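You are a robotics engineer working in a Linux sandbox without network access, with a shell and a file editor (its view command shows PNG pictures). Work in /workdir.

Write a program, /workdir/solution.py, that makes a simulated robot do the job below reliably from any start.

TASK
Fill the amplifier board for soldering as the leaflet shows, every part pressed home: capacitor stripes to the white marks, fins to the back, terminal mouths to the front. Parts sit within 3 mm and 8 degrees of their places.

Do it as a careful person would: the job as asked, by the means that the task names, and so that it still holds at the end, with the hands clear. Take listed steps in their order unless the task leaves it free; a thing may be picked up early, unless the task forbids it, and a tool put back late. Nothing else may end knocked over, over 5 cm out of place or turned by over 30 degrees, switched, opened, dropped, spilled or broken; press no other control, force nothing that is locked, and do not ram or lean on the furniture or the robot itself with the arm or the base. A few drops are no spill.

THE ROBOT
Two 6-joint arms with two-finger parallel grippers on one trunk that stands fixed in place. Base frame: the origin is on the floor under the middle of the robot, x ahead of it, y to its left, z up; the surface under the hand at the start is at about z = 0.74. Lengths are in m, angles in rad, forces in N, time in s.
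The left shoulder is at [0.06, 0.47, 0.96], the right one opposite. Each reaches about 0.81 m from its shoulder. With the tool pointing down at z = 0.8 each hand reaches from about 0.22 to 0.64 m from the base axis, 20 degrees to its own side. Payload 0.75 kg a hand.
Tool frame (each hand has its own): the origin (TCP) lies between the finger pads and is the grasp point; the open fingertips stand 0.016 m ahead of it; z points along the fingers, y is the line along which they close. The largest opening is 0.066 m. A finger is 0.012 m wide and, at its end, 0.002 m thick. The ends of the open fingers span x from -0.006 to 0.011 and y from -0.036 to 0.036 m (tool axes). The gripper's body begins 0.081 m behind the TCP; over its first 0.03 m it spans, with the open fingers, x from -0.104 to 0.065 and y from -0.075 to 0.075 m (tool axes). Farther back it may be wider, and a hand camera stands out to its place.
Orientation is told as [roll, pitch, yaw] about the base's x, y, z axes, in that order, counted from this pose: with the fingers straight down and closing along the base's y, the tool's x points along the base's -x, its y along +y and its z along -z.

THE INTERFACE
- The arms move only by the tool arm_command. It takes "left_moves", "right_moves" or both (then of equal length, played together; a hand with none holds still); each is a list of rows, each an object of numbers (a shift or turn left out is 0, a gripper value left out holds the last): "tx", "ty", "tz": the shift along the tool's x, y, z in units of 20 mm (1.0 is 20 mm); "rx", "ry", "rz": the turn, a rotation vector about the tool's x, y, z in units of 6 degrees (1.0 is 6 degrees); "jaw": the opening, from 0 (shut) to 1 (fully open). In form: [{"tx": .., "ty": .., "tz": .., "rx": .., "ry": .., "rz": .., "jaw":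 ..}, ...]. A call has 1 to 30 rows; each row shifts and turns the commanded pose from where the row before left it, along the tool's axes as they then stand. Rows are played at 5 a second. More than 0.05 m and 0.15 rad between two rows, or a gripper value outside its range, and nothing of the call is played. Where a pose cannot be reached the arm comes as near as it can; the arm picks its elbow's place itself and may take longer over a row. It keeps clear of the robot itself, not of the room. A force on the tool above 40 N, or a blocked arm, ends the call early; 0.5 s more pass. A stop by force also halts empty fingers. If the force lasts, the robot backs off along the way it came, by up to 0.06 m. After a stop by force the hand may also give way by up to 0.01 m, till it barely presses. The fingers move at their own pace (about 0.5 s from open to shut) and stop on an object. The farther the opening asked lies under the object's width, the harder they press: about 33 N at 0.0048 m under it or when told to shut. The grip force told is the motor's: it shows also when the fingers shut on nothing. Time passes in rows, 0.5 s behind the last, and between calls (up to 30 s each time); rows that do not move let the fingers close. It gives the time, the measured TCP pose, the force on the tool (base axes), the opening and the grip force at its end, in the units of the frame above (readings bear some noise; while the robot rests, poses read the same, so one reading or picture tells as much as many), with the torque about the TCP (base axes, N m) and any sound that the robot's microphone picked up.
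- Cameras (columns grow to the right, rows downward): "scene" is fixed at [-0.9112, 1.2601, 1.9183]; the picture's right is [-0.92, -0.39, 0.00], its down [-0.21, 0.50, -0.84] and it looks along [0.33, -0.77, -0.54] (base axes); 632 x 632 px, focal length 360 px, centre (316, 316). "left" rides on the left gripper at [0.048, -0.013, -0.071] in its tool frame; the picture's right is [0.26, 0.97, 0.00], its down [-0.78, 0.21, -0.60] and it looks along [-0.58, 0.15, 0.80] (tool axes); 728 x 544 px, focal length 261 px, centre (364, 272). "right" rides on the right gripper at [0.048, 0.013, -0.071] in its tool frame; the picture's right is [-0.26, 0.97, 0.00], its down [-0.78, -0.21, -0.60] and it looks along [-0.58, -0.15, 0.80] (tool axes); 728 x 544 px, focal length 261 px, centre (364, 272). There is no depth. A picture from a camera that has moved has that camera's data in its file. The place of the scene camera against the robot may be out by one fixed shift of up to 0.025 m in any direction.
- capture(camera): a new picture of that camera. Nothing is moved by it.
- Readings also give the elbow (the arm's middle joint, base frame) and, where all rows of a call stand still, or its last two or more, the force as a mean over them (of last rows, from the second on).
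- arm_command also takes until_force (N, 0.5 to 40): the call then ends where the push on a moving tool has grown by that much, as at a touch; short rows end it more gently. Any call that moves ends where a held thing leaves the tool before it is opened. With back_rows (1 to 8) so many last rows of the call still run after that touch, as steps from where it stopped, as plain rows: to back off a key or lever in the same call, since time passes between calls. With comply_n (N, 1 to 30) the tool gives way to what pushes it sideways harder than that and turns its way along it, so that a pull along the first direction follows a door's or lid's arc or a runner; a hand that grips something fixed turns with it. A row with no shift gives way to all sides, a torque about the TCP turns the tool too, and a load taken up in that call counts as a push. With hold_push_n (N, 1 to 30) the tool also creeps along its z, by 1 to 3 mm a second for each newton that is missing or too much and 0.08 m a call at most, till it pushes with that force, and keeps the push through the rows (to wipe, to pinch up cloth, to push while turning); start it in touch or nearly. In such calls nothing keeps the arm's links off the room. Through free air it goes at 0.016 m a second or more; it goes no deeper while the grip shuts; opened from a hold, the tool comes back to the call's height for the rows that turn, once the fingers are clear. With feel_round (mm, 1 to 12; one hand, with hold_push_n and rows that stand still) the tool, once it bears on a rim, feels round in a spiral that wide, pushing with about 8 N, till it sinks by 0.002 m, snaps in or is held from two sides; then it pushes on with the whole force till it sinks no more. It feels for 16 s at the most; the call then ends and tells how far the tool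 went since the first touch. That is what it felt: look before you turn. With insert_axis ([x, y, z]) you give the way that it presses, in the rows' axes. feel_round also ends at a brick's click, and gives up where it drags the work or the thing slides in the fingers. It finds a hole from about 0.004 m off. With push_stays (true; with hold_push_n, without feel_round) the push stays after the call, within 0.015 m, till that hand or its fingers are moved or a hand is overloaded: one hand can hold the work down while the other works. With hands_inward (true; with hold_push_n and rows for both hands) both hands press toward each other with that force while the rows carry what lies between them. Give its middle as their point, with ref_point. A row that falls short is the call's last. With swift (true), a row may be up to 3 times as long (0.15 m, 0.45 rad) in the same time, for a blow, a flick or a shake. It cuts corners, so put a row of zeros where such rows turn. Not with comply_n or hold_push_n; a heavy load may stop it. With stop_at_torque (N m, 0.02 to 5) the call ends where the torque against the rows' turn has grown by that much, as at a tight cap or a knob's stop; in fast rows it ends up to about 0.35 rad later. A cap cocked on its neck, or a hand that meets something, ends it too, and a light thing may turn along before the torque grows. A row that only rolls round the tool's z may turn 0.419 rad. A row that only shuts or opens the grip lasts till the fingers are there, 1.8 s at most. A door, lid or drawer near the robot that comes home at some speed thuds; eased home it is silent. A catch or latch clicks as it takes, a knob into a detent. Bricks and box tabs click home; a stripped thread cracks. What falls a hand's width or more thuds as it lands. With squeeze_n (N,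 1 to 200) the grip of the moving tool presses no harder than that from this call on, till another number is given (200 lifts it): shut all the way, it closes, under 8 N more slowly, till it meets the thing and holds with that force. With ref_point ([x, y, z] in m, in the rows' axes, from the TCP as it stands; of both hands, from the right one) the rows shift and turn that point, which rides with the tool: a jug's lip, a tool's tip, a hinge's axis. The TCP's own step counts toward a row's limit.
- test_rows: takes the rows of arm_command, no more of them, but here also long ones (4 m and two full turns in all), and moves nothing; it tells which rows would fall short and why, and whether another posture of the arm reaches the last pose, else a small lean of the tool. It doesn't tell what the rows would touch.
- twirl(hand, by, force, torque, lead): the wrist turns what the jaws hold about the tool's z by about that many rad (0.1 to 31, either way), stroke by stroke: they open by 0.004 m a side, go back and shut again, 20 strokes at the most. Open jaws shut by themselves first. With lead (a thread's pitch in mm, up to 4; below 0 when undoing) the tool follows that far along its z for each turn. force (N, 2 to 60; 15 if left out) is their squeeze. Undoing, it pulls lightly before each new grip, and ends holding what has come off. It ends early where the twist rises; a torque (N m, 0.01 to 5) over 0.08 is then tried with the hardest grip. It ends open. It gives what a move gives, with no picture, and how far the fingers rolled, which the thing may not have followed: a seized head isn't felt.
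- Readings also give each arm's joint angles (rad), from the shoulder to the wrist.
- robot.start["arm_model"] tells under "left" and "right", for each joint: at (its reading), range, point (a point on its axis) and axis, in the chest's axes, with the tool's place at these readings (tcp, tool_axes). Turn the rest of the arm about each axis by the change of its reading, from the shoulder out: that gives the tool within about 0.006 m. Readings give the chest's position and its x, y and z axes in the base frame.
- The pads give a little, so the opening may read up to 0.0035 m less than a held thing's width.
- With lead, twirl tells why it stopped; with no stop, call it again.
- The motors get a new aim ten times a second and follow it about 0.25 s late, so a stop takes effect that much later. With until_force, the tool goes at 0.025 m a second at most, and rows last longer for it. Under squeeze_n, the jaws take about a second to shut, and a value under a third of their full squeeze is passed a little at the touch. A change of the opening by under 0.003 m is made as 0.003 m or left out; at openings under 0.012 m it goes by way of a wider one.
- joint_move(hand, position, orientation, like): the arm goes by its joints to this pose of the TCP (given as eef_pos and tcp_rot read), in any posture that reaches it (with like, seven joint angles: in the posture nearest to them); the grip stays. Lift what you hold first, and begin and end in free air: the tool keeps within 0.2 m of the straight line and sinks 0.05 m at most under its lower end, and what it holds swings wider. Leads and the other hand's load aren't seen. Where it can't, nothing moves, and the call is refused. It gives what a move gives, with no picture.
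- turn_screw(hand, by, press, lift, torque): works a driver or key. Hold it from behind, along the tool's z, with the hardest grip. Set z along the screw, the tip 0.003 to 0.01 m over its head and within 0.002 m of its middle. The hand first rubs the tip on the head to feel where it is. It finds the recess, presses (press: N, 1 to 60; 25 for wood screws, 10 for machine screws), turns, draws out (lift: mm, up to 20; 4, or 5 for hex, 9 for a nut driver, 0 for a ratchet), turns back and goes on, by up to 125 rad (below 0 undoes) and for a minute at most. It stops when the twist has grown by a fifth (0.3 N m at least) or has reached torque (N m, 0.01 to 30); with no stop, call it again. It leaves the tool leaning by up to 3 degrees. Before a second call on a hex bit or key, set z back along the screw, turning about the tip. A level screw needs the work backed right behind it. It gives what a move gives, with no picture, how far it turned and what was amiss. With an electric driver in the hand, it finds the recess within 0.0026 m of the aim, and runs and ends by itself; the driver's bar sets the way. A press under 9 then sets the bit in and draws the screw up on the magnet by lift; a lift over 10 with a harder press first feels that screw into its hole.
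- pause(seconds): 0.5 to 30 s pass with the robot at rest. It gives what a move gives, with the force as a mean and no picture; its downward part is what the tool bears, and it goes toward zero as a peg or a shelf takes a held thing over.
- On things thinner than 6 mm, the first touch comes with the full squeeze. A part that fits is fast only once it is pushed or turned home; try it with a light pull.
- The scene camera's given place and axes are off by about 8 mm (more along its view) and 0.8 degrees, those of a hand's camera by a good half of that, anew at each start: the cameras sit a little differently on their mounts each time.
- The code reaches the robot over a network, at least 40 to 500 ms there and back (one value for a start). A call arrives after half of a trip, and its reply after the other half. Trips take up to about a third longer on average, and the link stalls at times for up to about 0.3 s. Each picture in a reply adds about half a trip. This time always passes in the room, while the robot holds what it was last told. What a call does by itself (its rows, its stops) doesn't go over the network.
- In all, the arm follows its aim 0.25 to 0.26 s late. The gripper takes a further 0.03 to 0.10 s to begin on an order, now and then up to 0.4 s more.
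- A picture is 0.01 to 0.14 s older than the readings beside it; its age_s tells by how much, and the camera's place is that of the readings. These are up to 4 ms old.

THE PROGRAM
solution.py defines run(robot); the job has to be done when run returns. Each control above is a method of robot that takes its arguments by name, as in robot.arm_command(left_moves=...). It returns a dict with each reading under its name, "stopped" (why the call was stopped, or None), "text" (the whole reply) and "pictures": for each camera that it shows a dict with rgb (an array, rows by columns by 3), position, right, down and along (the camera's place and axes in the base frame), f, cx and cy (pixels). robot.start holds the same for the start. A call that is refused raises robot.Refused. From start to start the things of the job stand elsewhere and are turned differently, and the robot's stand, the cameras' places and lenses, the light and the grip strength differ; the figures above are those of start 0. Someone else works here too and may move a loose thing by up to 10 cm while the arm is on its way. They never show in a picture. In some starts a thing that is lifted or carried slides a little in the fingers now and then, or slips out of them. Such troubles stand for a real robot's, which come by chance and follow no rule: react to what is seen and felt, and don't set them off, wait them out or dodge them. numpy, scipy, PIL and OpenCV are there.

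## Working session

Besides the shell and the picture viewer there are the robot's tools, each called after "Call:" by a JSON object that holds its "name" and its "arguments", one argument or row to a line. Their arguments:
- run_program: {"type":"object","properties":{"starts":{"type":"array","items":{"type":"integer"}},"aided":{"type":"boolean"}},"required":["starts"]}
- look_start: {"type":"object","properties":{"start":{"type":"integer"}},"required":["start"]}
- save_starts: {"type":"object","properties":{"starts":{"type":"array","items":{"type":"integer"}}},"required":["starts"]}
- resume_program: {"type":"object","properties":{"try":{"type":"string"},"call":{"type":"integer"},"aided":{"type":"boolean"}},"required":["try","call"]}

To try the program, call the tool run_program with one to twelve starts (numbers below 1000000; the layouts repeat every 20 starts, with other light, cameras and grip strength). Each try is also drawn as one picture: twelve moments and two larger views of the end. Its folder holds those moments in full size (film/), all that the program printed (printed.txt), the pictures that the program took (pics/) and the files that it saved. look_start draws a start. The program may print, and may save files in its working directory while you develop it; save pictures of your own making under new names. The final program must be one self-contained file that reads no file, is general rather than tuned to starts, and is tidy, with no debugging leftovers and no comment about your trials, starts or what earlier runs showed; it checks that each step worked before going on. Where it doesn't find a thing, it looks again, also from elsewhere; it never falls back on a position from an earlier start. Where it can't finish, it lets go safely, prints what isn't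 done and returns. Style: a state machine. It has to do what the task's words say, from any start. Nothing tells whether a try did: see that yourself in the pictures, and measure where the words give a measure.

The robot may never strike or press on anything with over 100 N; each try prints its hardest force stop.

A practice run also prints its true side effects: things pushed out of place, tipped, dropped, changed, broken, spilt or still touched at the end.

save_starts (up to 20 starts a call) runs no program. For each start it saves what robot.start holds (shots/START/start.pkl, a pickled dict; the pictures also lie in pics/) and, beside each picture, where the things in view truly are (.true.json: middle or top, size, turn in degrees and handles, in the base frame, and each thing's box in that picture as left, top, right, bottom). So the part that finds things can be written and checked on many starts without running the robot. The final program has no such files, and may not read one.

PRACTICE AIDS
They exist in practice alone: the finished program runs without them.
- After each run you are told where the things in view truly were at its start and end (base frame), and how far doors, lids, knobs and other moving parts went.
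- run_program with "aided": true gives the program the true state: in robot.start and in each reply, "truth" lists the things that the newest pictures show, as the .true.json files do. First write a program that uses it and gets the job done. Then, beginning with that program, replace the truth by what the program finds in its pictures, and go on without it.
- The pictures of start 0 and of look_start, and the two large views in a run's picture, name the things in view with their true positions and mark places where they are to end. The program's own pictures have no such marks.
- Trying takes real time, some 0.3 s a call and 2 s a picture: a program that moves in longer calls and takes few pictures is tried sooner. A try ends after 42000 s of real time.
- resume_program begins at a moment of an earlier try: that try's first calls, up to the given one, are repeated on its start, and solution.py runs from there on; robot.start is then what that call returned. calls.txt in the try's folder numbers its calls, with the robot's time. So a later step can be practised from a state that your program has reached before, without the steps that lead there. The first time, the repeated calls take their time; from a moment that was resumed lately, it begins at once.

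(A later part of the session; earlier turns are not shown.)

```bash
cd /workdir/dev; cat src/70_hands.py src/60_grips.py
```

```text
# ---------------------------------------------------------------- moving among the things

class Trouble(Exception):
    """A step didn't work."""


class Worker:
    """The moves of one arm among the things on the bench."""
    ROOM = 15 * MM          # kept to all things on the way
    GRIP_MOMENT = 0.04      # N m that a part bears without swinging between the fingers

    def __init__(self, scene, arm):
        self.scene, self.arm, self.gap_at_grasp = scene, arm, 0.0
        self.hold, self.views = None, []        # how the part was thought to be held, with its doubt, and the views of it since

    @property
    def held(self):
        return next((part for part in self.scene.parts if part.holder is self.arm), None)

    def travel(self, goal, opening=None):
        """Go to a pose in free air, over whatever stands between."""
        arm, part = self.arm, self.held
        end = arm.posture(goal)
        if end is None:
            raise Trouble("a pose is out of reach")
        points = Hand.points(arm.mount, max(arm.gap, opening or 0))
        if part:
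            points = np.vstack([points, apply(part.relative, part.kind.skin)])
        obstacles = self.scene.obstacles(part)
        for lift in (0, 0.05, 0.1, 0.16, 0.24):
            rise = lift * np.eye(6)[1]
            path = arm.sweep(arm.joints - rise, end - rise)
            if all(clearance(apply(arm.tool_at(joints), points), obstacles, self.ROOM) >= self.ROOM for joints in path[:-1]):
                break
        if lift:
            path = arm.sweep(arm.joints, arm.joints - rise) + path + arm.sweep(end - rise, end)
        if not arm.follow(path, opening, still=2):
            raise Trouble("the arm was stopped on its way")

    def visit(self, frame, place, heading=0, lean=0, opening=Hand.OPENING):
        """Bring the hand to a place in a frame, leaning further if its reach asks for that. Returns whether it got there."""
        goals = (frame @ pose(place, hand_axes(heading, lean + more)) for more in (0, 10, -10, 20, 30))
        goal = next((goal for goal in goals if self.arm.posture(goal) is not None), None)
        if goal is not None:
            self.travel(goal, None if self.held else opening)
        return goal is not None

    def stand_by(self):
        """Get out of the other arm's way, well above the bench."""
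        place = np.array([0.38, 0.42 * self.arm.side, BENCH + 0.26])
        if np.linalg.norm(self.arm.tool[:3, 3] - place) > 0.05:
            self.visit(np.eye(4), place)

    def find_fixtures(self):
        side = self.arm.side
        lookouts = ((0.47, 0.15, -20), (0.40, 0.05, -10), (0.45, 0.3, -35), (0.5, 0.0, 0), (0.35, 0.2, 10))
        if not any(self.visit(np.eye(4), (x, side * y, BENCH + 0.26), side * heading, 25) and self.scene.survey(self.arm) for x, y, heading in lookouts):
            raise Trouble("the tray and the board aren't found")

    def get_clear(self):
        """Rise until the fingers are over all things."""
        height = min(Board.LEVEL + 75 * MM - self.arm.tool[2, 3], 60 * MM)
        if height > 0:
            self.rise(height)

    def go(self, goal, stride=20 * MM, learn=True):
        """Go straight to a pose."""
        path = self.arm.line(goal, stride)
        if path is None or not self.arm.follow(path, learn=learn):
            raise Trouble("the arm was stopped")

    def rise(self, height, stride=8 * MM):
        """Go straight up; at the end of the arm's reach, by the shoulder alone."""
        arm = self.arm
        path = arm.line(raised(arm.tool, height), stride) or arm.sweep(arm.joints, arm.joints - 1.7 * height * np.eye(6)[1])
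        if not arm.follow(path, learn=False):
            raise Trouble("the arm was stopped as it rose")

    def miss(self, goal, point):
        """How far a point of the tool is from where it is in the goal's pose."""
        return apply(self.arm.tool, point) - apply(goal, point)

    def trim(self, goal, point, across, along, tries=6):
        """Move until a point of the tool is within so much of its goal sideways, and no more than so much over it. Returns what is left."""
        for _ in range(tries):
            miss = self.miss(goal, point)
            if np.hypot(*miss[:2]) < across and miss[2] < along:
                break
            level = raised(goal, miss[2]) if miss[2] < along else goal
            if np.linalg.norm(self.miss(level, point)) > 6 * MM:
                self.go(level)
            elif not self.arm.follow([self.arm.creep(level, point)]):
                raise Trouble("the arm was stopped")
        return self.miss(goal, point)

    def look(self):
        view = self.scene.look(self.arm)
        if self.scene.tray.lost or self.scene.board.lost:
            raise Trouble("the tray or the board isn't where it was")
        return view

    def spot(self, part, doubt=STANDING):
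        return self.scene.spot([self.look()], part, doubt)

    def doubt_hold(self, slide, pivot):
        """Measure anew how the part is held; it may have slid and swung by about so much."""
        relative = self.held.relative
        slope = both(relative[:3, :3].T) @ lever(relative[:3, 3] - Hand.PAD)
        self.hold, self.views = (relative, slope @ spread((slide, 0.4 * MM, slide), (1.5 * DEG, pivot, 1.5 * DEG)) @ slope.T), []

    def fit_held(self, views):
        """Fit the held part to views with different backgrounds. Returns its pose, and how well the last view agrees with that."""
        part, (relative, doubt) = self.held, self.hold
        for view in views:
            view.camera = self.arm.tool @ self.arm.mount
        frame = self.scene.fit_part(views, part.kind, self.arm.tool @ relative, doubt, part, alike=True).frame
        return frame, self.scene.fit_part(views[-1:], part.kind, frame, spread(0.1 * MM, 0.3 * DEG), part).agreement

    def check_held(self):
        """Look how the part lies between the fingers. Returns whether it is seen."""
        arm, part = self.arm, self.held
        if arm.gap < 2 * MM:
            raise Trouble(f"the {part.kind.name} has left the fingers")
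        if arm.gap < self.gap_at_grasp - 1.0 * MM and not part.kind.round:
            self.lay_flat(part)
            self.doubt_hold(2 * MM, 5 * DEG)
        view = self.look()
        frame, agreement = self.fit_held(self.views[-3:] + [view])
        if agreement < 0.55:        # it may have slid
            before = self.hold, self.views
            self.doubt_hold(3 * MM, 10 * DEG)
            slid, better = self.fit_held([view])
            if better > agreement + 0.1:
                frame, agreement = slid, better
            else:
                self.hold, self.views = before
        if agreement > SEEN:
            self.views.append(view)
            part.give(arm, frame)
        return agreement > SEEN

    def lay_flat(self, part):
        """The fingers have closed further, so the part has turned between them until its sides lie on the pads."""
        heading, middle, *_ = min(part.kind.holds[:2], key=lambda hold: abs(hold[2] * MM - self.arm.gap - 1 * MM))
        closing, middle = part.relative[1, :3], pose(mm(*middle, 0))
        turn = (np.arctan2(-closing[0], closing[1]) - heading * DEG + np.pi / 2) % np.pi - np.pi / 2
        part.relative = part.relative @ middle @ pose(axes=rot(turn * EZ)) @ inv(middle)
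        self.gap_at_grasp = self.arm.gap

    def land(self, tool, point, height, leeway):
        """Lower a point of the tool to a height over its place in a pose, aiming off by how it missed before.

        leeway holds the misses that are allowed, as two vectors in its columns.
        """
        aim = tool
        for attempt in range(12):
            self.trim(raised(aim, height + 8 * MM), point, 0.8 * MM, 2.5 * MM, 4)
            self.go(raised(aim, height), 4 * MM, learn=False)
            miss = self.miss(tool, point) * (1, 1, 0)
            if np.linalg.norm(np.linalg.pinv(leeway) @ miss) < 1 + 0.07 * attempt:
                return
            aim = pose(-0.45 * np.clip(miss, -1.5 * MM, 1.5 * MM)) @ aim
            self.go(raised(aim, height + 11 * MM), learn=False)
        raise Trouble("the hand can't be brought down where it is wanted")

    def land_held(self, goal, leeway):
        """Lower the held part until its feet touch, within a leeway along the x and y of its goal."""
        part = self.held
        self.land(goal @ inv(part.relative), apply(part.relative, part.kind.feet.mean(0)), part.kind.depth - 2 * MM, goal[:3, :2] * leeway)

    def sink(self, goal):
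        """Lower the landed part onto a seat that takes no force. Returns the height that it was left at."""
        tool = goal @ inv(self.held.relative)
        self.go(raised(tool, -2 * MM), 3 * MM, learn=False)
        if self.miss(tool, Hand.PAD)[2] > 0:
            self.go(raised(tool, -3 * MM), 3 * MM, learn=False)
        return self.miss(tool, Hand.PAD)[2]

    def pressing(self, tool, point, forces, drag, feet=None):
        """Press a point of the tool down ever harder. After each step, yields the force and the point's height over its place in a pose.

        The point is kept over that place, which moves by drag once it bears on the part. A held part can swing about
        the fingers' closing line, so the hand is braced where it overhangs the part's feet.
        """
        arm, ahead, start = self.arm, unit(np.cross(tool[:3, 1], EZ)), apply(tool, point)
        overhang, tall = (0, 1) if feet is None else (np.clip(0, min((feet - start) @ ahead), max((feet - start) @ ahead)), (start - feet[0])[2])
        rest, bias, forces, waits = start, 0.0, list(forces), 3
        while forces:
            miss = apply(arm.tool, point) - rest
            bias = np.clip(bias - 700 * np.sign(miss @ ahead) * max(abs(miss @ ahead) - 0.5 * MM, 0), -3, 3)
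            brace = np.sign(overhang) * max(forces[0] * abs(overhang) - self.GRIP_MOMENT, 0) / tall
            shift = -np.r_[1.2 * miss[:2], np.clip(miss[2], 0, 2 * MM)]
            if not arm.press(shift, (brace + bias) * ahead - forces[0] * EZ, rest + miss, 2):
                return
            rest = start + drag
            miss = apply(arm.tool, point) - rest
            yield forces[0], miss[2]
            if np.hypot(*miss[:2]) > 3 * MM + np.linalg.norm(drag) or arm.force[2] > 34:
                return
            if abs(miss @ ahead) > 1.5 * MM and waits:
                waits -= 1
            else:
                forces.pop(0)

    def press(self, goal, forces, drag, done):
        """Press the landed part until done() holds, or it stands on its pins, or the fingers slide on it. Returns whether it gave way."""
        part, heights, blocked = self.held, [], True
        for force, height in self.pressing(goal @ inv(part.relative), Hand.PAD, forces, drag, apply(goal, part.kind.feet)):
            heights.append(height)
            blocked = height > part.kind.depth / 2 and heights[0] - height < 0.09 * MM * max(force - forces[0], 5)
            if done() or blocked and force > forces[0] or height < -2.5 * MM:
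                break
        self.ease()
        return not blocked

    def push(self, tool, forces, aside, done):
        """Push a part whose top leans aside with the fingertips, which are to end at this pose, until done() holds. Returns the last force."""
        force, start = 0, pose(0.6 * aside) @ tool
        self.land(start, Hand.TIP, 0.5 * MM, np.eye(3, 2) * 1.1 * MM)
        for force, height in self.pressing(start, Hand.TIP, forces, -0.6 * aside):
            if done() or height < -4 * MM:
                break
        self.ease()
        return force

    def ease(self):
        """Stop pressing; the board may have crept meanwhile."""
        self.arm.press(np.zeros(3), -1e-6 * EZ, apply(self.arm.tool, Hand.PAD), 2)
        self.scene.board.doubt(1 * MM, 0.3 * DEG)

    def open(self):
        self.arm.play([], max(self.arm.gap + PLAY_ROUND_PART + 1 * MM, 14 * MM), still=1)


# ---------------------------------------------------------------- choosing grips

PLAY_ROUND_PART = 8 * MM    # how much wider than the part the fingers open
PRESS_SPARE = 0.075         # what the shoulder's aim needs beyond its place to press a part home


def hand_axes(heading, lean):
    """The tool's axes with the fingers leaning toward a heading; in degrees."""
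    return rot(heading * DEG * EZ) @ rot(-lean * DEG * EY) @ DOWN


def clearance(points, bodies, enough=0.02):
    """How near the points come to the bodies."""
    least = enough
    for frame, solids in bodies:
        local = apply(inv(frame), points)
        if len(solids) <= 3 and np.abs(local).max(1).min() > 0.045 + enough:
            continue
        for solid in solids:
            near = local[local[:, 2] < solid.height + least]
            if len(near):
                least = min(least, solid.distance(near).min())
    return least


class Grip:
    """A way to hold a part, or to stand on it with the fingertips: the tool's pose in the part's frame, and the opening before and after."""

    def __init__(self, tool, width, cost=0.0, firmness=0, opening=None):
        self.tool, self.width, self.cost, self.firmness = tool, width, cost, firmness
        self.opening = max(width + PLAY_ROUND_PART, 14 * MM) if opening is None else opening
        self.lean = np.degrees(np.arcsin(-tool[2, 0]))

    def is_like(self, other):
        step = difference(self.tool, other.tool)
        return self.width == other.width and np.linalg.norm(step[:3]) < 3.5 * MM and np.linalg.norm(step[3:]) < 11 * DEG


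def pad_places(kind, heading, lean):
    """Where the pads may lie on a part, in mm from the middle of a hold."""
    if kind is FUSE:        # so that the leaning fingers stand midway between the clips
        return [rot(heading * DEG * EZ) @ (0.13 * lean + 0.2, 0, 4.7 + 0.06 * abs(lean))]
    over_corners = heading % 90 != 0 and not kind.round
    return [height * EZ for height in np.arange(9, kind.height / MM - (11 if over_corners else 3), 4)]


@lru_cache(maxsize=None)
def upright_grips(kind):
    """All grips from above, the best first: those that lean little and hold low."""
    grips = [Grip(pose((np.r_[middle, 0] + pad) * MM, hand_axes(heading + turn, lean)) @ pose(-Hand.PAD), width * MM,
                  cost + abs(lean) + 0.8 * max(pad[2] - 9, 0) + 3 * (lean < 0), firmness)
             for heading, middle, width, cost, firmness in kind.holds for turn in (0, 180) for lean in range(-30, 61, 3)
             for pad in pad_places(kind, heading + turn, lean)]
    return sorted(grips, key=lambda grip: grip.cost)


def straddle(kind, heading):
    """How far the fingers can open with both tips still well on a part's top."""
    for gap in mm(14, 9, 4.5):
        tips = kind.top - 3 * MM * EZ + np.outer((-1, 1), (gap / 2 + 1 * MM) * rot(heading * DEG * EZ) @ EY)
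        if (np.min([solid.distance(tips) for solid in kind.solids], axis=0) < -2.6 * MM).all():
            return gap
    return 0.0


@lru_cache(maxsize=None)
def pushes(kind):
    """All ways to set the fingertips on a part, the best first: far apart along its row of pins, so that it stays level."""
    grips = [Grip(pose(kind.top, hand_axes(heading, lean)) @ pose(-Hand.TIP), gap, lean + 15 * abs(np.sin(heading * DEG)) + 2 * (14 - gap / MM), opening=gap)
             for heading in range(0, 360, 15) for gap in [straddle(kind, heading)] for lean in range(0, 61, 3)]
    return sorted(grips, key=lambda grip: grip.cost)


class Place:
    """A place on the board: its seats, which are one or both ways round, the part that stands in it, and whether that is home."""

    def __init__(self, kind, x, y):
        seat = pose(mm(x, y, 0) + FUSE_SEAT * (kind is FUSE))
        self.kind, self.seats = kind, [seat] if kind.polar else [seat, seat @ HALF_TURN]
        self.part, self.home, self.failures, self.pushes = None, False, 0, 0

    def seat_for(self, relative):
        """The seat that a part with this pose on the board is turned toward."""
        return max(self.seats, key=lambda seat: seat[:3, 0] @ relative[:3, 0])

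    def height_of(self, relative):
        """How high a part with this pose on the board stands over its seat; infinite where its feet are beside it."""
        miss = apply(inv(self.seat_for(relative)) @ relative, self.kind.feet) - self.kind.feet
        return miss[:, 2].max() if np.abs(miss[:, :2]).max() < 3 * MM else np.inf


class Errand:
    """One carry: an arm takes a part with a grip and sets it on a seat of the tray or the board."""

    def __init__(self, part, arm, grip, fixture, seat):
        self.part, self.arm, self.grip, self.fixture, self.seat = part, arm, grip, fixture, seat
        self.landings = 0

    @property
    def goal(self):
        return self.fixture.frame @ self.seat


class Planner:
    """Finds the arm and the grip with which a part can be taken where it is and set down where it is wanted."""
    NEEDED, WANTED = 1.7 * MM, 4 * MM      # room round the hand
    DETOUR = 25                            # the cost of setting a part down on the way

    def __init__(self, scene, part):
        self.scene, self.part = scene, part
        self.obstacles = scene.obstacles(part)

    def hover(self, grip):
        """How far over a grip the hand moves freely, with the fingers well over the part."""
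        return max(40 * MM, self.part.kind.height - apply(grip.tool, Hand.PAD)[2] + 20 * MM)

    def room(self, arm, grip, frame, opening=None, spare=None):
        """The room round the hand when it has this grip on the part in this pose; none where the arm can't get there."""
        tool = frame @ grip.tool
        if arm.posture(tool, spare) is None or arm.posture(raised(tool, self.hover(grip))) is None:
            return -np.inf
        return clearance(apply(tool, Hand.points(arm.mount, opening or grip.opening, grip.width)), self.obstacles, self.WANTED)

    def cost(self, arm, grip, frame, spare=0.03):
        room = self.room(arm, grip, frame, spare=spare)
        if room < self.NEEDED:
            return np.inf
        joints = arm.posture(frame @ grip.tool)
        return 5 * (self.WANTED - room) / MM + 70 * max(0.85 - joints[2], 0) + 0.5 * abs(joints[5])

    def widest_opening(self, arm, grip):
        wider = (min(grip.opening + more, Hand.OPENING) for more in mm(8, 4))
        return next((opening for opening in wider if self.room(arm, grip, self.part.where, opening) >= self.WANTED), grip.opening)

    def options(self, grips, frames, spare=0.03):
        """The ways to hold the part in one of these poses, the cheapest first, as (cost, arm, grip, number of the pose)."""
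        found, cheapest = [], np.inf
        for grip in grips:
            if grip.cost > cheapest + 55:
                break
            for arm in self.scene.arms:
                for number, frame in enumerate(frames):
                    found.append((grip.cost + self.cost(arm, grip, frame, spare), arm, grip, number))
                    cheapest = min(cheapest, found[-1][0])
        return sorted((option for option in found if option[0] < np.inf), key=lambda option: option[0])

    def cheapest(self, options, frame, bound=np.inf):
        """The cheapest of the options that suit another pose as well, with its cost in all. Grips that failed cost more."""
        found = None
        for option in options:
            cost, arm, grip, _ = option
            if cost >= bound:
                break
            cost += self.cost(arm, grip, frame)
            if cost < bound:
                cost += 8 * sum(map(grip.is_like, self.part.failed_grips))
            if cost < bound:
                found, bound = option, cost
        return found, bound

    def free_seats(self):
        """The seats on the tray that have room for the part."""
        kind, tray, others = self.part.kind, self.scene.tray.frame, self.scene.bodies(self.part)
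        spots = [mm(x, side * y, Tray.TOP) for x in Tray.ROWS for side in (-1, 1) for y in range(Tray.SLOT[0] + 20, Tray.SLOT[1] - 19, 25)]
        spots = [mm(x, y, Tray.CRADLE_SEAT) for x, y in Tray.CRADLES] if kind is FUSE else spots
        seats = [pose(spot) @ turn for spot in spots for turn in (np.eye(4), HALF_TURN)]
        seats += [pose(mm(Tray.LEDGE, y, 0)) for y in (0, -40, 40) if kind is TRANSISTOR]
        return [seat for seat in seats if clearance(apply(tray @ seat, kind.skin), others) > 12 * MM]

    def puts(self, place):
        """The options at a place. Where the hand leans back, its camera sees only the part's top and not how the part hangs."""
        kind = self.part.kind
        grips = [Grip(grip.tool, grip.width, grip.cost + 2.5 * max(9 - grip.lean, 0) * (kind is not FUSE), grip.firmness) for grip in upright_grips(kind)]
        return self.options(sorted(grips, key=lambda grip: grip.cost), [self.scene.board.frame @ seat for seat in place.seats], PRESS_SPARE)

    def route(self, place, puts):
        """The first errand on the way to a place on the board: straight there, or to a seat on the tray for a better grip."""
        part, tray = self.part, self.scene.tray
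        put, bound = self.cheapest(puts, part.where)
        errand = put and Errand(part, put[1], put[2], self.scene.board, place.seats[put[3]])
        bound -= self.DETOUR * (1 + 2 * part.set_downs)
        takes = self.options(upright_grips(part.kind), [part.where]) if puts and bound > puts[0][0] else []
        for stop in self.free_seats() if takes else ():
            put, second = self.cheapest(puts, tray.frame @ stop, bound - takes[0][0] / 2)
            take, first = self.cheapest(takes, tray.frame @ stop, 2 * (bound - second)) if put else (None, None)
            if take:
                errand, bound = Errand(part, take[1], take[2], tray, stop), first / 2 + second
        return errand

    def way_back(self, arm, grip):
        """The errand that sets the held part on the tray again; None where no seat suits its grip."""
        tray = self.scene.tray

        def merit(seat):
            frame = tray.frame @ seat
            return self.room(arm, grip, frame) + 3 * MM * (self.cost(arm, grip, frame) < np.inf) - 0.02 * np.linalg.norm((frame - self.part.where)[:3, 3])

        seats = [seat for seat in self.free_seats() if self.room(arm, grip, tray.frame @ seat) > -2.5 * MM]
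        return Errand(self.part, arm, grip, tray, max(seats, key=merit)) if seats else None


def next_errand(scene, places, parts):
    """Pair parts of one kind with places so that the grips are good, and plan for the first place. None where there is no way."""
    planners = [Planner(scene, part) for part in parts]
    puts = [planners[0].puts(place) for place in places]
    costs = np.empty((len(places), len(parts)))
    for (i, j), _ in np.ndenumerate(costs):
        distance = np.linalg.norm((scene.board.frame @ places[i].seats[0] - parts[j].where)[:3, 3])
        costs[i, j] = min(planners[j].cheapest(puts[i], parts[j].where)[1], 150) + 200 * distance ** 2 - 1000 * (distance < 10 * MM)
    costs[0] -= 1000        # the first place gets a part even where there are too few
    partner = linear_sum_assignment(costs)[1][0]
    routes = (planners[j].route(places[0], puts[0]) for j in sorted(range(len(parts)), key=lambda j: j != partner))
    return next(filter(None, routes), None)
```

```bash
cd /workdir/dev; cat src/30_things.py
```

```text
# ---------------------------------------------------------------- the things of the job (sizes in mm)

BENCH = 0.74
WHITE, DARK = (1, 0.3, 1), (-1, -1, -1)
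GREEN, BLUE, PINK = range(3)
FINE = 0.8 * MM
PIN_LENGTH = 7 * MM
HALF_TURN = pose(axes=rot(np.pi * EZ))


def mm(*values):
    return np.array(values, float) * MM


def skin(corners, pitch):
    """Points spread over the hull of some corners."""
    points = []
    for a, b, c in corners[ConvexHull(corners).simplices]:
        count = int(np.ceil(2 * np.linalg.norm([a - b, b - c, c - a], axis=1).max() / pitch))
        points += [a + (b - a) * i / count + (c - a) * j / count for i in range(count + 1) for j in range(count + 1 - i)]
    points = np.vstack([corners, points])
    return points[np.unique(np.floor(points / pitch), axis=0, return_index=True)[1]]


def corners_of(low, high):
    return np.array([(x, y, z) for x in (low[0], high[0]) for y in (low[1], high[1]) for z in (low[2], high[2])]) * MM


def patch(centre, u, v, mix):
    """The rim of a rectangle with the half sides u and v."""
    return np.vstack([segment(centre + p - q, centre + p + q, -unit(p), STEP, mix, FINE) for p, q in ((u, v), (-u, v), (v, u), (-v, u))])


class Kind:
    """A kind of part. Its frame lies at its seat, between the pins, with the axes that it has on the finished board.

    marks are pairs of a surface's normal and edges on that surface; a polar part fits only one way round.
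    feet are the points that touch first; from there it has depth to go. top is where the fingertips press it home.
    holds tell how the fingers may close on it: the hand's heading in degrees, the middle, the width, a cost, and the push it bears.
    leeway is how far beside its seat it may land; landings are the aims of one try after another, across and along the closing line.
    """

    def __init__(self, name, pins, solids, marks=(), polar=True, holds=None, top=0.0, looks=None, firmness=26):
        self.name, self.pins, self.solids, self.marks, self.polar = name, mm(*pins), solids, marks, polar
        self.looks = looks or solids
        self.wires = [Rod(0.68, -6.3, 0.8, y=y) for y in pins]
        body = solids[0]
        self.round = isinstance(body, Rod)
        self.height = max(solid.height for solid in solids)
        if holds is None and self.round:
            holds = [(heading, (0, 0), 2 * body.radius / MM, 0, firmness) for heading in range(0, 180, 10)]
        elif holds is None:
            depth, width = (body.high - body.low)[:2] / MM
            holds = [(0, (0, 0), width, 3, firmness), (90, (0, 0), depth, 0, firmness)]
        self.holds = holds
        if pins:
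            self.feet, self.depth, self.leeway = np.outer(self.pins, EY) - PIN_LENGTH * EZ, PIN_LENGTH, mm(0.7, 0.7)
            self.landings = mm((0, 0), (0, 0), (1, 0), (-1, 0), (0, 1), (0, -1))
        else:
            self.feet, self.depth, self.leeway = mm((0, 15, 0), (0, -15, 0)), 3.5 * MM, mm(1.2, 0.55)
            self.landings = mm((0.8, 0), (-0.8, 0), (1.3, 0), (-1.3, 0), (0.4, 0), (-0.4, 0))
        rim = np.vstack([solid.edges(10 * np.array(eye))[:, 0:3] for solid in solids for eye in ((1, 1, 1), (-1, -1, -1))])
        self.skin = skin(np.vstack([rim] + [self.feet]), 4 * MM)
        low = self.skin[(self.skin[:, 2] > 0) & (self.skin[:, 2] < 15 * MM)]
        self.core = 0.7 * low + 0.3 * low.mean(0)
        self.top = mm(top, 0, 0) + self.height * EZ

    def outline(self, eye):
        """The edges that an eye in the part's frame sees."""
        rows = [solid.edges(eye, pitch=FINE, creases=not (self.round and self.polar)) for solid in self.looks]
        rows += [sides[np.abs(sides[:, 5]) > 0.5] for sides in (wire.edges(eye, pitch=FINE) for wire in self.wires)]
        rows += [edges for normal, edges in self.marks if unit(eye - edges[0, 0:3]) @ normal > 0.33]
        rows = np.vstack(rows)
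        return rows[unhidden(eye, rows[:, 0:3], [(np.eye(4), self.looks)], -0.4 * MM)]


def capacitor(name, pitch, radius, height, lid):
    top, stripe, bright = mm(0, 0, height + 0.05), 33 * DEG, (1, 1, 0.5)
    marks = [(EZ, arc(top, lid * MM, STEP, bright, (np.pi / 2 + 0.7, 2.5 * np.pi - 0.7), FINE))]
    for side in (-1, 1):
        outward = np.array([side * np.sin(stripe), np.cos(stripe), 0])
        inward, spoke = side * np.cross(EZ, outward), unit(np.array([1.0, side, 0])) * 0.87 * lid * MM
        marks += [(EZ, segment(top + outward * lid * MM, top + outward * (radius - 0.6) * MM, inward, STEP, bright, FINE)),
                  (outward, segment((outward * radius + 2 * EZ) * MM, (outward * radius + (height - 1) * EZ) * MM, inward, STEP, bright, FINE)),
                  (EZ, segment(top - spoke, top + spoke, np.cross(EZ, spoke), LINE, DARK, FINE))]
    return Kind(name, (pitch / 2, -pitch / 2), [Rod(radius - 0.1, 0.4, height - 0.0005 * height ** 2)], marks)


def block(depth, width, height):
    return Box((-depth / 2, -width / 2, 0), (depth / 2, width / 2, height))


def winding(radius, bottom, top):
    """The marks where a coil's copper meets its dark flanges."""
    marks = []
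    for angle in np.arange(0, 360, 15) * DEG:
        for height, inward in ((bottom, EZ), (top, -EZ)):
            edges = arc(height * MM * EZ, radius * MM, STEP, (1, 0.2, -0.6), (angle - 7.5 * DEG, angle + 7.5 * DEG), FINE)
            edges[:, 6:9] = inward
            marks.append((rot(angle * EZ) @ EX, edges))
    return marks


FUSE = Kind("fuse", (), [Roll(4.95, 9.6, 18.8, 5), Roll(4.95, -18.8, -9.6, 5), Roll(4.75, -9.6, 9.6, 5)], polar=False, holds=[(90, (0, 0), 9.5, 0, 22)])
TERMINAL = Kind("terminal block", (5, -5), [block(12.7, 19.5, 18.7)],
                [(EZ, arc(mm(0, y, 19.8), 2.75 * MM, STEP, (1, 0.7, 0), pitch=FINE)) for y in (5, -5)]
                + [(-EX, patch(mm(-6.35, y, 6), mm(0, 3.2, 0), mm(0, 0, 3.6), (0, -0.3, -1))) for y in (5, -5)])
RELAY = Kind("relay", (11, -4, -11), [block(12.5, 28.6, 25)], [(EZ, patch(mm(0, 11.4, 25.15), mm(5, 0, 0), mm(0, 1.5, 0), DARK))])
RECTIFIER = Kind("rectifier", (12.5, 2.5, -5, -12.5), [Box((-2.8, -15, 0), (2.8, 11, 20.9)), Box((-2.8, 11, 0), (2.8, 15, 17))],
                 holds=[(90, (0, 0), 5.6, 0, 26), (0, (0, 0), 30, 25, 26)])
COIL = Kind("coil", (6, -6), [Rod(8.85, 0, 21.1)], winding(8.85, 3.7, 17.9), polar=False, firmness=18)
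RESISTOR = Kind("resistor", (4.5, -4.5), [block(9.85, 13.85, 26)], polar=False,
                holds=[(0, (0, 0), 13.85, 3, 26), (90, (0, 0), 9.85, 0, 26)] + [(side * 35.5, (0, 0), 16.95, 75, 14) for side in (-1, 1)])
SLIM = capacitor("slim capacitor", 5.5, 6.5, 24, 4.25)
MEDIUM = capacitor("medium capacitor", 7.5, 9, 32.1, 5.9)
BIG = capacitor("big capacitor", 10, 15, 42.1, 9.95)
PACKAGE = Box((-2.5, -7.65, 0), (2.3, 7.65, 21.7))
TRANSISTOR = Kind("transistor", (5.5, 0, -5.5), [Box((2.3, -11.9, 0), (13.6, 11.9, 31.85)), PACKAGE],
                  [(-EX, carried(pose(mm(-3.7, 0, 16), rot(-np.pi / 2 * EY)), arc(np.zeros(3), 2.8 * MM, STEP, pitch=FINE)))], top=6,
                  holds=[(0, (4.5, 0), 23.8, 3, 26), (90, (5.55, 0), 16.1, 0, 26)] + [(side * 41, (6.6, -side), 25.3, 15, 22) for side in (-1, 1)],
                  looks=[PACKAGE, Box((2.3, -11.9, 0), (4.8, 11.9, 31.85))] + [Box((4.8, y - 0.85, 0), (13.6, y + 0.85, 31.85)) for y in np.linspace(-11.1, 11.1, 5)])
PINNED = (TERMINAL, RELAY, RECTIFIER, COIL, RESISTOR, SLIM, MEDIUM, TRANSISTOR, BIG)

# The leaflet's steps, each with its places on the amplifier board.
LEAFLET = (
    ((FUSE, -43, 113), (FUSE, -43, 62)),
    ((TERMINAL, -43, -82), (TERMINAL, -43, -117)),
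    ((RELAY, 43, -112), (RECTIFIER, 0, 110)),
    ((COIL, 0, -108), (COIL, -43, -47)),
    ((RESISTOR, 0, -3), (RESISTOR, 0, 28), (RESISTOR, 0, -34), (RESISTOR, 0, -65)),
    ((SLIM, 0, 62), (SLIM, -43, -15)),
    ((MEDIUM, 43, 23), (MEDIUM, -43, 18)),
    ((TRANSISTOR, 41, -20), (TRANSISTOR, 41, -64)),
    ((BIG, 43, 66), (BIG, 43, 113)),
)
FUSE_SEAT = mm(0, 0.25, 4.5)     # where a fuse lies in its clips, from the middle of their print


def print_of(kind, centre):
    """The white print and the holes of one place."""
    boxes = {FUSE: (17.7, 45.7), TERMINAL: (15.6, 22.5), RELAY: (15.7, 31.6), RECTIFIER: (8.6, 32.5), RESISTOR: (12.6, 16.6)}
    rings = {COIL: 10.75, SLIM: 8.25, MEDIUM: 10.75, BIG: 16.75}
    halved = kind.round and kind.polar
    if kind in boxes:
        rows = [rectangle(centre, mm(*boxes[kind]), LINE, WHITE)]
    elif halved:
        radius = rings[kind] * MM
        rows = [arc(centre, radius, LINE, WHITE, (np.pi + 0.1, 2 * np.pi - 0.1)), arc(centre, radius + 0.4 * MM, STEP, WHITE, (0, np.pi))]
        rows += [segment(centre + side * radius * EX, centre + side * mm(2.5, 0, 0), EY, STEP, WHITE) for side in (-1, 1)]
    elif kind.round:
        rows = [arc(centre, rings[kind] * MM, LINE, WHITE)]
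    else:
        rows = [rectangle(centre + mm(9.05, 0, 0), mm(10.2, 27.5), STEP, WHITE), segment(centre + mm(-4.3, -13.3, 0), centre + mm(-4.3, 13.3, 0), EX, LINE, WHITE)]
        rows += [segment(centre + mm(-4.3, y, 0), centre + mm(3.9, y, 0), EY, LINE, WHITE) for y in (-13.3, 13.3)]
    for y in kind.pins:
        rows.append(arc(centre + y * EY, 0.9 * MM, STEP, DARK))
        if y < 0 or not halved:
            rows.append(arc(centre + y * EY, 2.4 * MM, STEP, WHITE, pitch=2.5 * MM))
    return np.vstack(rows)


class Board:
    """The amplifier board in its holder; the frame lies on its top, on the middle row."""
    LEVEL = BENCH + 51.8 * MM
    PATCHES = ((GREEN, (-90, -165), (90, 165), -1), (GREEN, (-65, -140), (65, 140), 1))
    solids = [Box((-64, -140, -6), (66, 140, -0.6))] + [Box((-42, side * 134, -40), (44, side * 162, 4)) for side in (-1, 1)]
    solids += [Box((-50.5, y + side * 9.8, 0), (-35.5, y + side * 21.5, 14.5)) for kind, _, y in LEAFLET[0] for side in (-1, 1)]
    edges = np.vstack([print_of(kind, mm(x, y, 0)) for step in LEAFLET for kind, x, y in step]
                      + [segment(mm(65.8, -138, 0), mm(65.8, 138, 0), -EX, STEP, (0, 1, -1), 4 * MM)])

    @classmethod
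    def outline(cls, eye):
        return cls.edges


class Tray:
    """The blue job board with its slotted strips and the fuses' cradles; the frame lies on the middle of its top."""
    LEVEL = BENCH + 12 * MM
    SIZE = mm(309, 798.6)
    ROWS, SLOT, TOP = (-75, 0, 75), (185, 375), 12.5
    CRADLES, CRADLE_SEAT = ((-105, 45), (-105, -45)), 6.4
    LEDGE = -156.2      # a transistor lands there with its pins past the front edge, and can stand on its heat sink
    FRONT = -155.0      # where the pins touch that edge
    PATCHES = ((BLUE, (-185, -430), (185, 430), -0.5), (BLUE, (-155, -400), (155, 400), 0.3), (PINK, (-155, -400), (155, 400), -1),
               *((PINK, (x - 15, side * 280 - 95), (x + 15, side * 280 + 95), 3) for x in ROWS for side in (-1, 1)))
    strips = [Box((x - 15, side * 185, 0), (x + 15, side * 375, 12.5)) for x in ROWS for side in (-1, 1)]
    posts = [Box((x + a * 5.5, y + b * 11.4, 0), (x + a * 10, y + b * 18.6, 11)) for x, y in CRADLES for a in (-1, 1) for b in (-1, 1)]
    solids = strips + posts + [Box((-155, -400, -12), (155, 400, -0.6))]
    surroundings = [Box((-400, -900, -60), (400, 900, -12)), Box((200, -260, -12), (400, 260, 330))]       # the bench and the leaflet
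    edges = np.vstack([rectangle(np.zeros(3), SIZE, STEP, (-1, 0, 1), 5 * MM), rectangle(np.zeros(3), SIZE - 12.4 * MM, LINE, (1, 1, 0), 5 * MM)]
                      + [segment(mm(x + a * 1.42, side * 186, 12.5), mm(x + a * 1.42, side * 374, 12.5), a * EX, STEP, (1, 0.5, 0.5), 3 * MM)
                         for x in ROWS for side in (-1, 1) for a in (-1, 1)])

    @classmethod
    def outline(cls, eye):
        return np.vstack([cls.edges] + [strip.edges(eye, STEP, (1, 0, -0.7), pitch=2.5 * MM) for strip in cls.strips])


class Hand:
    """The gripper in its tool frame. A finger's y counts outward from half the opening."""
    OPENING, PAD, TIP = 66 * MM, mm(2.5, 0, 12), mm(5.5, 0, 17)
    FINGER = np.array([(-1.5, 0, 15.5), (6.5, 0.3, 17), (-1.5, 2, 15.5), (6.5, 2.2, 17), (-23.5, 6, -45), (-26, 7, -54), (-22, 7.5, -59), (17.6, 7.8, -59),
                       (25.2, 7.2, -52), (23.8, 6.4, -44.5), (16.6, 27.7, -58.4), (21.9, 21.1, -41.1), (25.2, 25.6, -44.9), (16.9, 21, -29),
                       (-16.9, 21, -29), (-24, 26, -50)]) * MM
    LINES = (((-1.35, -0.11, 14.8), (-23.3, 6.04, -45.3), (1, 0, -0.3)), ((7.6, 1.0, 16.8), (16.9, 21.0, -29.0), (-1, -0.5, -0.3)))
    FINGER_SKIN = np.vstack([FINGER[:4], skin(FINGER, 4 * MM)])
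    BODY = np.vstack([skin(corners_of(*box), 10 * MM) for box in (((-25, -77, -110), (25, 77, -74)), ((-105, -29, -146), (30, 29, -98)),
                                                                  ((-30, -30, -215), (32, 30, -146)))])
    CAMERA = skin(corners_of((-9, -9, -19), (9, 9, 0)), 4 * MM)

    @classmethod
    def points(cls, mount, *gaps):
        """Points on the surface of the whole hand, with the fingers at each of these openings."""
        fingers = [(cls.FINGER_SKIN + gap / 2 * EY) * (1, side, 1) for gap in gaps for side in (-1, 1)]
        return np.vstack(fingers + [cls.BODY, apply(mount, cls.CAMERA)])

    @classmethod
    def fingers(cls, gap):
        return [(cls.FINGER + gap / 2 * EY) * (1, side, 1) for side in (-1, 1)]

    @classmethod
    def outline(cls, gap):
        return np.vstack([segment((mm(*start) + gap / 2 * EY) * (1, side, 1), (mm(*end) + gap / 2 * EY) * (1, side, 1),
                                  np.multiply(inward, (1, side, 1)), STEP, DARK, MM) for start, end, inward in cls.LINES for side in (-1, 1)])
```

```bash
cd /workdir/dev; cat src/40_arm.py
```

```text
# ---------------------------------------------------------------- arms

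JOINTS = [0, 1, 3, 4, 5, 6]     # the readings hold one joint that the arm hasn't
DOWN = np.diag([-1.0, 1.0, -1.0])


def cross_matrix(vector):
    return np.array([[0, -vector[2], vector[1]], [vector[2], 0, -vector[0]], [-vector[1], vector[0], 0]])


def lever(offset):
    """Turns the step of a frame into the step of a frame that is fixed to it at this offset."""
    result = np.eye(6)
    result[:3, 3:] = -cross_matrix(offset)
    return result


def both(axes):
    return np.kron(np.eye(2), axes)


class Chain:
    """An arm's joints as its model tells them."""

    def __init__(self, model, chest):
        self.zero, self.range = np.array(model["at"])[JOINTS], np.array(model["range"])[JOINTS]
        self.points, self.axes = np.array(model["point"])[JOINTS] + chest, unit(np.array(model["axis"])[JOINTS])
        self.tool = pose(model["tcp"] + chest, Rotation.from_matrix(np.array(model["tool_axes"]).T).as_matrix())

    def forward(self, joints):
        """The tool's pose and its Jacobian."""
        turn, shift, axes, points = np.eye(3), np.zeros(3), np.empty((6, 3)), np.empty((6, 3))
        for i in range(6):
            axes[i], points[i] = turn @ self.axes[i], turn @ self.points[i] + shift
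            turn = turn @ rot(self.axes[i] * (joints[i] - self.zero[i]))
            shift = points[i] - turn @ self.points[i]
        tool = pose(shift, turn) @ self.tool
        return tool, np.vstack([np.cross(axes, tool[:3, 3] - points).T, axes.T])

    def posture(self, tool):
        """The joints for a pose, with the elbow up and the wrist bent down; None where it is out of reach."""
        shoulder, elbow, wrist = self.points[[1, 2, 4]]
        upper, fore, hand = (np.linalg.norm(link) for link in (elbow - shoulder, wrist - elbow, self.tool[:3, 3] - wrist))
        reach = apply(tool, -hand * EZ) - shoulder
        cosine = (reach @ reach - upper ** 2 - fore ** 2) / (2 * upper * fore)
        if abs(cosine) > 0.999:
            return None
        ahead, bend = np.cross(self.axes[1], EZ), np.arccos(cosine)
        first, second = (np.arctan2(link @ ahead, link[2]) for link in (elbow - shoulder, wrist - elbow))
        slope = np.arctan2(np.hypot(*reach[:2]), reach[2]) - np.arctan2(fore * np.sin(bend), upper + fore * cosine)
        mirror = np.sign(self.axes[0, 2])
        arm = self.zero[:3] + (mirror * np.arctan2(np.cross(ahead, reach)[2], ahead @ reach), slope - first, bend - second + first)
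        rest = self.forward(np.r_[arm, 0, 0, 0])[0][:3, :3].T @ tool[:3, :3]
        return np.r_[arm, Rotation.from_matrix(rest).as_euler("ZYZ") * (mirror, 1, mirror)]

    def inverse(self, tool, joints):
        """The joints for a pose, found from joints nearby; None where it is out of reach."""
        joints = np.array(joints, float)
        for _ in range(40):
            reached, jacobian = self.forward(joints)
            error = difference(tool, reached)
            if np.abs(error).max() < 1e-6:
                return joints
            step = np.linalg.solve(jacobian.T @ jacobian + 1e-7 * np.eye(6), jacobian.T @ error)
            joints += step * min(1, 0.3 / np.abs(step).max())
        return None


class Sighting:
    """What a picture told of a thing's pose in the camera's frame, as a step about the eye.

    predict() gives that pose as the calibration has it, and how the calibration's state moves it.
    """

    def __init__(self, predict, noise, frame, information, pull=0.0):
        self.predict, self.noise, self.frame, self.information, self.pull = predict, noise, frame, information, pull

    def linearised(self):
        predicted, slope = self.predict()
        return slope, self.pull + self.information @ difference(self.frame @ inv(predicted), np.eye(4))


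class Calibration:
    """A Kalman filter for what the readings don't tell.

    For each arm: the joints' offsets, their sag, the step of its base and that of its camera; then the steps of the tray and the board.
    """
    OFFSET, SAG, BASE, MOUNT, SIZE = slice(0, 6), slice(6, 9), slice(9, 15), slice(15, 21), 21
    TRAY, BOARD = slice(42, 48), slice(48, 54)

    def __init__(self):
        arm = np.r_[[0.035] * 6, [0.012] * 3, [6 * MM] * 3, [0.01] * 3, [6 * MM] * 3, [0.55 * DEG] * 3]
        fixture = np.r_[40 * MM, 40 * MM, 0.3 * MM, 0.002, 0.002, 6 * DEG]
        self.prior = np.diag(np.r_[arm, arm, fixture, fixture] ** 2)
        heights = [self.TRAY.start + 2, self.BOARD.start + 2]
        self.prior[np.ix_(heights, heights)] += (8 * MM) ** 2
        self.state, self.covariance = np.zeros(54), self.prior.copy()
        self.first_sightings = []       # kept and solved anew as a whole, until the calibration is settled

    def expected(self, slope, noise):
        return slope @ self.covariance @ slope.T + noise

    def doubt(self, first, deviations):
        index = first + np.arange(len(deviations))
        self.covariance[index, index] += np.square(deviations)

    def update(self, slope, noise, information, pull):
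        gain = self.covariance @ slope.T @ np.linalg.inv(np.eye(6) + information @ self.expected(slope, noise))
        self.state = self.state + gain @ pull
        covariance = self.covariance - gain @ information @ slope @ self.covariance
        self.covariance = (covariance + covariance.T) / 2

    def learn(self, sighting):
        if self.first_sightings is None:
            slope, pull = sighting.linearised()
            self.update(slope, sighting.noise, sighting.information, pull)
        else:
            self.first_sightings.append(sighting)
            self.solve()

    def solve(self):
        for _ in range(3):
            point, terms = self.state, [(sighting, *sighting.linearised()) for sighting in self.first_sightings]
            self.state, self.covariance = np.zeros(len(point)), self.prior
            for sighting, slope, pull in terms:
                self.update(slope, 4 * sighting.noise, sighting.information, pull + sighting.information @ slope @ (point - self.state))

    def settle(self):
        """From now on follow the sightings one by one, measuring from the tray where it is."""
        self.first_sightings = None
        self.update(np.eye(len(self.state))[self.TRAY], spread(0.1 * MM, 2e-4), 1e12 * np.eye(6), np.zeros(6))


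class Arm:
    """One arm: its readings, where its tool truly is, and moves that allow for the play in its joints."""
    PLAY = np.array([5.5, 15.0, 4.0, 3.0, 2.5, 4.0]) * 1e-3       # half the dead band of each joint
    DROOP = np.array([0.0, -14.0, 8.0, 0.0, -6.0, 0.0]) * 1e-3    # aim minus reading in the middle of that band
    STIFFNESS = np.array([78.0, 230.0, 200.0, 52.0, 80.0, 10.0])     # N m per rad

    def __init__(self, robot, name, calibration):
        self.robot, self.name, self.calibration = robot, name, calibration
        self.side = 1 if name == "left" else -1
        self.first = 0 if name == "left" else Calibration.SIZE
        start = robot.start
        self.chain = Chain(start["arm_model"][name], np.array(start["chest position"]))
        self.shoulder = self.chain.points[1]
        self.sounds = ""
        self.read(start)
        self.told_mount = inv(self.told) @ camera_pose(start["pictures"][name])
        self.aim, self.last_look = self.joints.copy(), self.joints.copy()
        self.lead = np.array([self.DROOP - self.PLAY, self.DROOP + self.PLAY])     # aim minus reading on the way down and up

    def read(self, reply):
        self.joints = np.array(reply[self.name + "_joint angles"])[JOINTS]
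        self.refine(pose(reply[self.name + "_eef_pos"], Rotation.from_euler("xyz", reply[self.name + "_tcp_rot"]).as_matrix() @ DOWN))
        self.gap = reply[self.name + "_finger_gap"]
        self.force = np.array(reply.get(self.name + "_mean force", reply[self.name + "_ft_force"]))
        self.listen(reply)

    def listen(self, reply):
        self.sounds += str(reply.get("heard", ""))

    def snapped(self):
        return "snap" in self.sounds

    def refine(self, told):
        """Take the joints from a told pose of the tool, which is given more finely than they are."""
        exact = self.chain.inverse(told, self.joints)
        if exact is not None and np.abs(exact - self.joints).max() < 0.04:
            self.joints = exact
        self.told = told

    # where things truly are

    def part(self, piece):
        return self.calibration.state[self.first:self.first + Calibration.SIZE][piece]

    def base(self):
        return nudged(pose(self.shoulder), self.part(Calibration.BASE)) @ pose(-self.shoulder)

    def sag(self, joints):
        """How each joint's sag moves it; it grows with the reach beyond that joint."""
        result = np.zeros((6, 3))
        result[[1, 2, 4], [0, 1, 2]] = self.chain.forward(joints)[1][2, [1, 2, 4]] / 0.5 + (1.0, 0.7, 0.1)
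        return result

    def bend(self, joints):
        return self.part(Calibration.OFFSET) + self.sag(joints) @ self.part(Calibration.SAG)

    def tool_at(self, joints):
        return self.base() @ self.chain.forward(joints + self.bend(joints))[0]

    def joints_for(self, tool, near):
        true = self.chain.inverse(inv(self.base()) @ tool, near + self.bend(near))
        return None if true is None else true - self.bend(true)

    def posture(self, tool, spare=None):
        """The joints for a true pose. With a spare for the shoulder, only such as leave room for corrections."""
        true = self.chain.posture(inv(self.base()) @ tool)
        if true is None:
            return None
        joints = true - self.bend(true)
        room = ((0, 0, 0.28, 0, 1.9, 0), (0, 0, 0, 0, 0, 0)) if spare is None else ((0.1, 0.1, 0.5, 0.1, 2.1, 0.1), (-0.1, -spare, -0.3, -0.1, -0.1, -0.1))
        low, high = self.chain.range.T + room
        return joints if (joints > low).all() and (joints < high).all() and (spare is None or true[2] > 0.6) else None

    @property
    def tool(self):
        return self.tool_at(self.joints)

    frame = tool

    @property
    def mount(self):
        return nudged(self.told_mount, self.part(Calibration.MOUNT))

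    def camera_at(self, joints):
        """The camera's pose, and how the calibration's state moves it."""
        tool, jacobian = self.chain.forward(joints + self.bend(joints))
        base, mount = self.base(), self.mount
        camera = base @ tool @ mount
        turning = both(base[:3, :3]) @ lever(tool[:3, :3] @ mount[:3, 3]) @ jacobian
        slope = np.zeros((6, len(self.calibration.state)))
        slope[:, self.first:self.first + Calibration.SIZE] = np.c_[
            turning, turning @ self.sag(joints), lever(camera[:3, 3] - apply(base, self.shoulder)), both((base @ tool)[:3, :3])]
        return camera, slope

    def seen_from_camera(self):
        """The tool's pose in the camera's frame, and how the calibration's state moves it."""
        slope = np.zeros((6, len(self.calibration.state)))
        slope[:, self.first:self.first + Calibration.SIZE][:, Calibration.MOUNT] = -both(self.mount[:3, :3].T)
        return inv(self.mount), slope

    # moving

    def play(self, aims, opening=None, still=0):
        """Send the joints' aims as rows. Returns whether they were played to the end."""
        last, rows = self.chain.forward(self.aim)[0], []
        for aim in aims:
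            new = self.chain.forward(aim)[0]
            step = difference(new, last)
            count = int(np.ceil(max(np.linalg.norm(step[:3]) / 0.049, np.linalg.norm(step[3:]) / 0.147, 1e-9)))
            for _ in range(count):
                local = both(last[:3, :3].T) @ step / count
                rows.append(dict(zip(("tx", "ty", "tz", "rx", "ry", "rz"), map(float, np.r_[local[:3] / 0.02, local[3:] / (6 * DEG)]))))
                last = nudged(last, step / count)
            self.aim = aim
        rows += [{"tx": 0.0} for _ in range(still)]
        if opening is not None:
            rows[0]["jaw"] = float(np.clip(opening / Hand.OPENING, 0, 1))
        for first in range(0, len(rows), 30):
            reply = self.robot.arm_command(**{self.name + "_moves": rows[first:first + 30]})
            self.read(reply)
            if reply["stopped"] or "out of reach" in reply["text"]:
                self.aim = self.joints.copy()
                return False
        return True

    def follow(self, path, opening=None, still=0, learn=True):
        """Go through a list of joint readings, each joint's aim leading by its play."""
        lead, anchor, way, aims = np.clip(self.aim - self.joints, *self.lead), self.joints, np.zeros(6), []
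        for joints in path:
            moved = np.abs(joints - anchor) > 0.0006
            way = np.where(moved, np.sign(joints - anchor), way)
            anchor = np.where(moved, joints, anchor)
            lead = np.where(way > 0, self.lead[1], np.where(way < 0, self.lead[0], lead))
            aims.append(joints + lead)
        played = self.play(aims, opening, still)
        if learn and played:
            miss = np.clip(path[-1] - self.joints, -0.012, 0.012) * np.abs(way)
            self.lead += miss * np.array([np.where(way < 0, 0.4, 0.15), np.where(way > 0, 0.4, 0.15)])
            middle, half = self.lead.mean(0), np.clip((self.lead[1] - self.lead[0]) / 2, 0.3 * self.PLAY, 1.7 * self.PLAY)
            self.lead = np.array([middle - half, middle + half])
        return played

    def press(self, shift, force, point, rows=1):
        """Aim at the tool's pose moved by a shift, and beyond it by what the joints give under a force at a point."""
        tool, jacobian = self.chain.forward(self.joints + self.bend(self.joints))
        jacobian = lever(point - self.tool[:3, 3]) @ jacobian
        motion = np.linalg.solve(jacobian.T @ jacobian + np.diag([0, 1, 1, 0, 0, 0]) * 1e-3, jacobian[:3].T @ shift)
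        torque = jacobian[:3].T @ force
        way = np.clip((motion + torque / self.STIFFNESS) / (2 * self.PLAY), -1, 1)
        way[1] = np.sign(torque[1])
        aim = self.joints + motion + self.lead.mean(0) + way * (self.lead[1] - self.lead[0]) / 2 + torque / self.STIFFNESS
        aim = np.clip(aim, self.chain.range[:, 0] + 0.01, self.chain.range[:, 1] - 0.01)
        return self.play([self.aim + (aim - self.aim) * (i + 1) / rows for i in range(rows)])

    def line(self, goal, stride=0.02):
        """The joints along the straight line to a pose of the tool; None where it leaves the arm's reach."""
        start, joints, path = self.tool, self.joints, []
        step = difference(goal, start)
        count = int(np.ceil(max(np.linalg.norm(step[:3]) / stride, np.linalg.norm(step[3:]) / 0.1, 1e-9)))
        for i in range(1, count + 1):
            joints = self.joints_for(nudged(start, step * i / count), joints)
            if joints is None:
                return None
            path.append(joints)
        return path

    def creep(self, goal, point):
        """The joints that bring a point of the tool to its place in a pose nearby.

        Where the shoulder would have to rise only a little it stays: its wide play would make the tool jump.
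        """
        tool, weights = self.tool, np.array([1, 1, 0.3, 0.15, 0.15, 0.15])
        jacobian = weights[:, None] * (lever(tool[:3, :3] @ point) @ self.chain.forward(self.joints + self.bend(self.joints))[1])
        error = weights * difference(goal @ pose(point), tool @ pose(point))
        motion = np.linalg.lstsq(jacobian, error, rcond=1e-3)[0]
        if -0.008 < motion[1] < 0:
            motion = np.linalg.lstsq(jacobian * (1, 0, 1, 1, 1, 1), error, rcond=1e-3)[0]
        return self.joints + motion

    def sweep(self, start, goal):
        """The joints along the straight line in their own space."""
        step = difference(self.tool_at(goal), self.tool_at(start))
        count = int(np.ceil(max(np.linalg.norm(step[:3]) / 0.035, np.abs(goal - start).max() / 0.12, np.linalg.norm(step[3:]) / 0.12, 1e-9)))
        return [start + (goal - start) * i / count for i in range(1, count + 1)]


def camera_pose(picture):
    return pose(picture["position"], Rotation.from_matrix(np.array([picture["right"], picture["down"], picture["along"]]).T).as_matrix())
```

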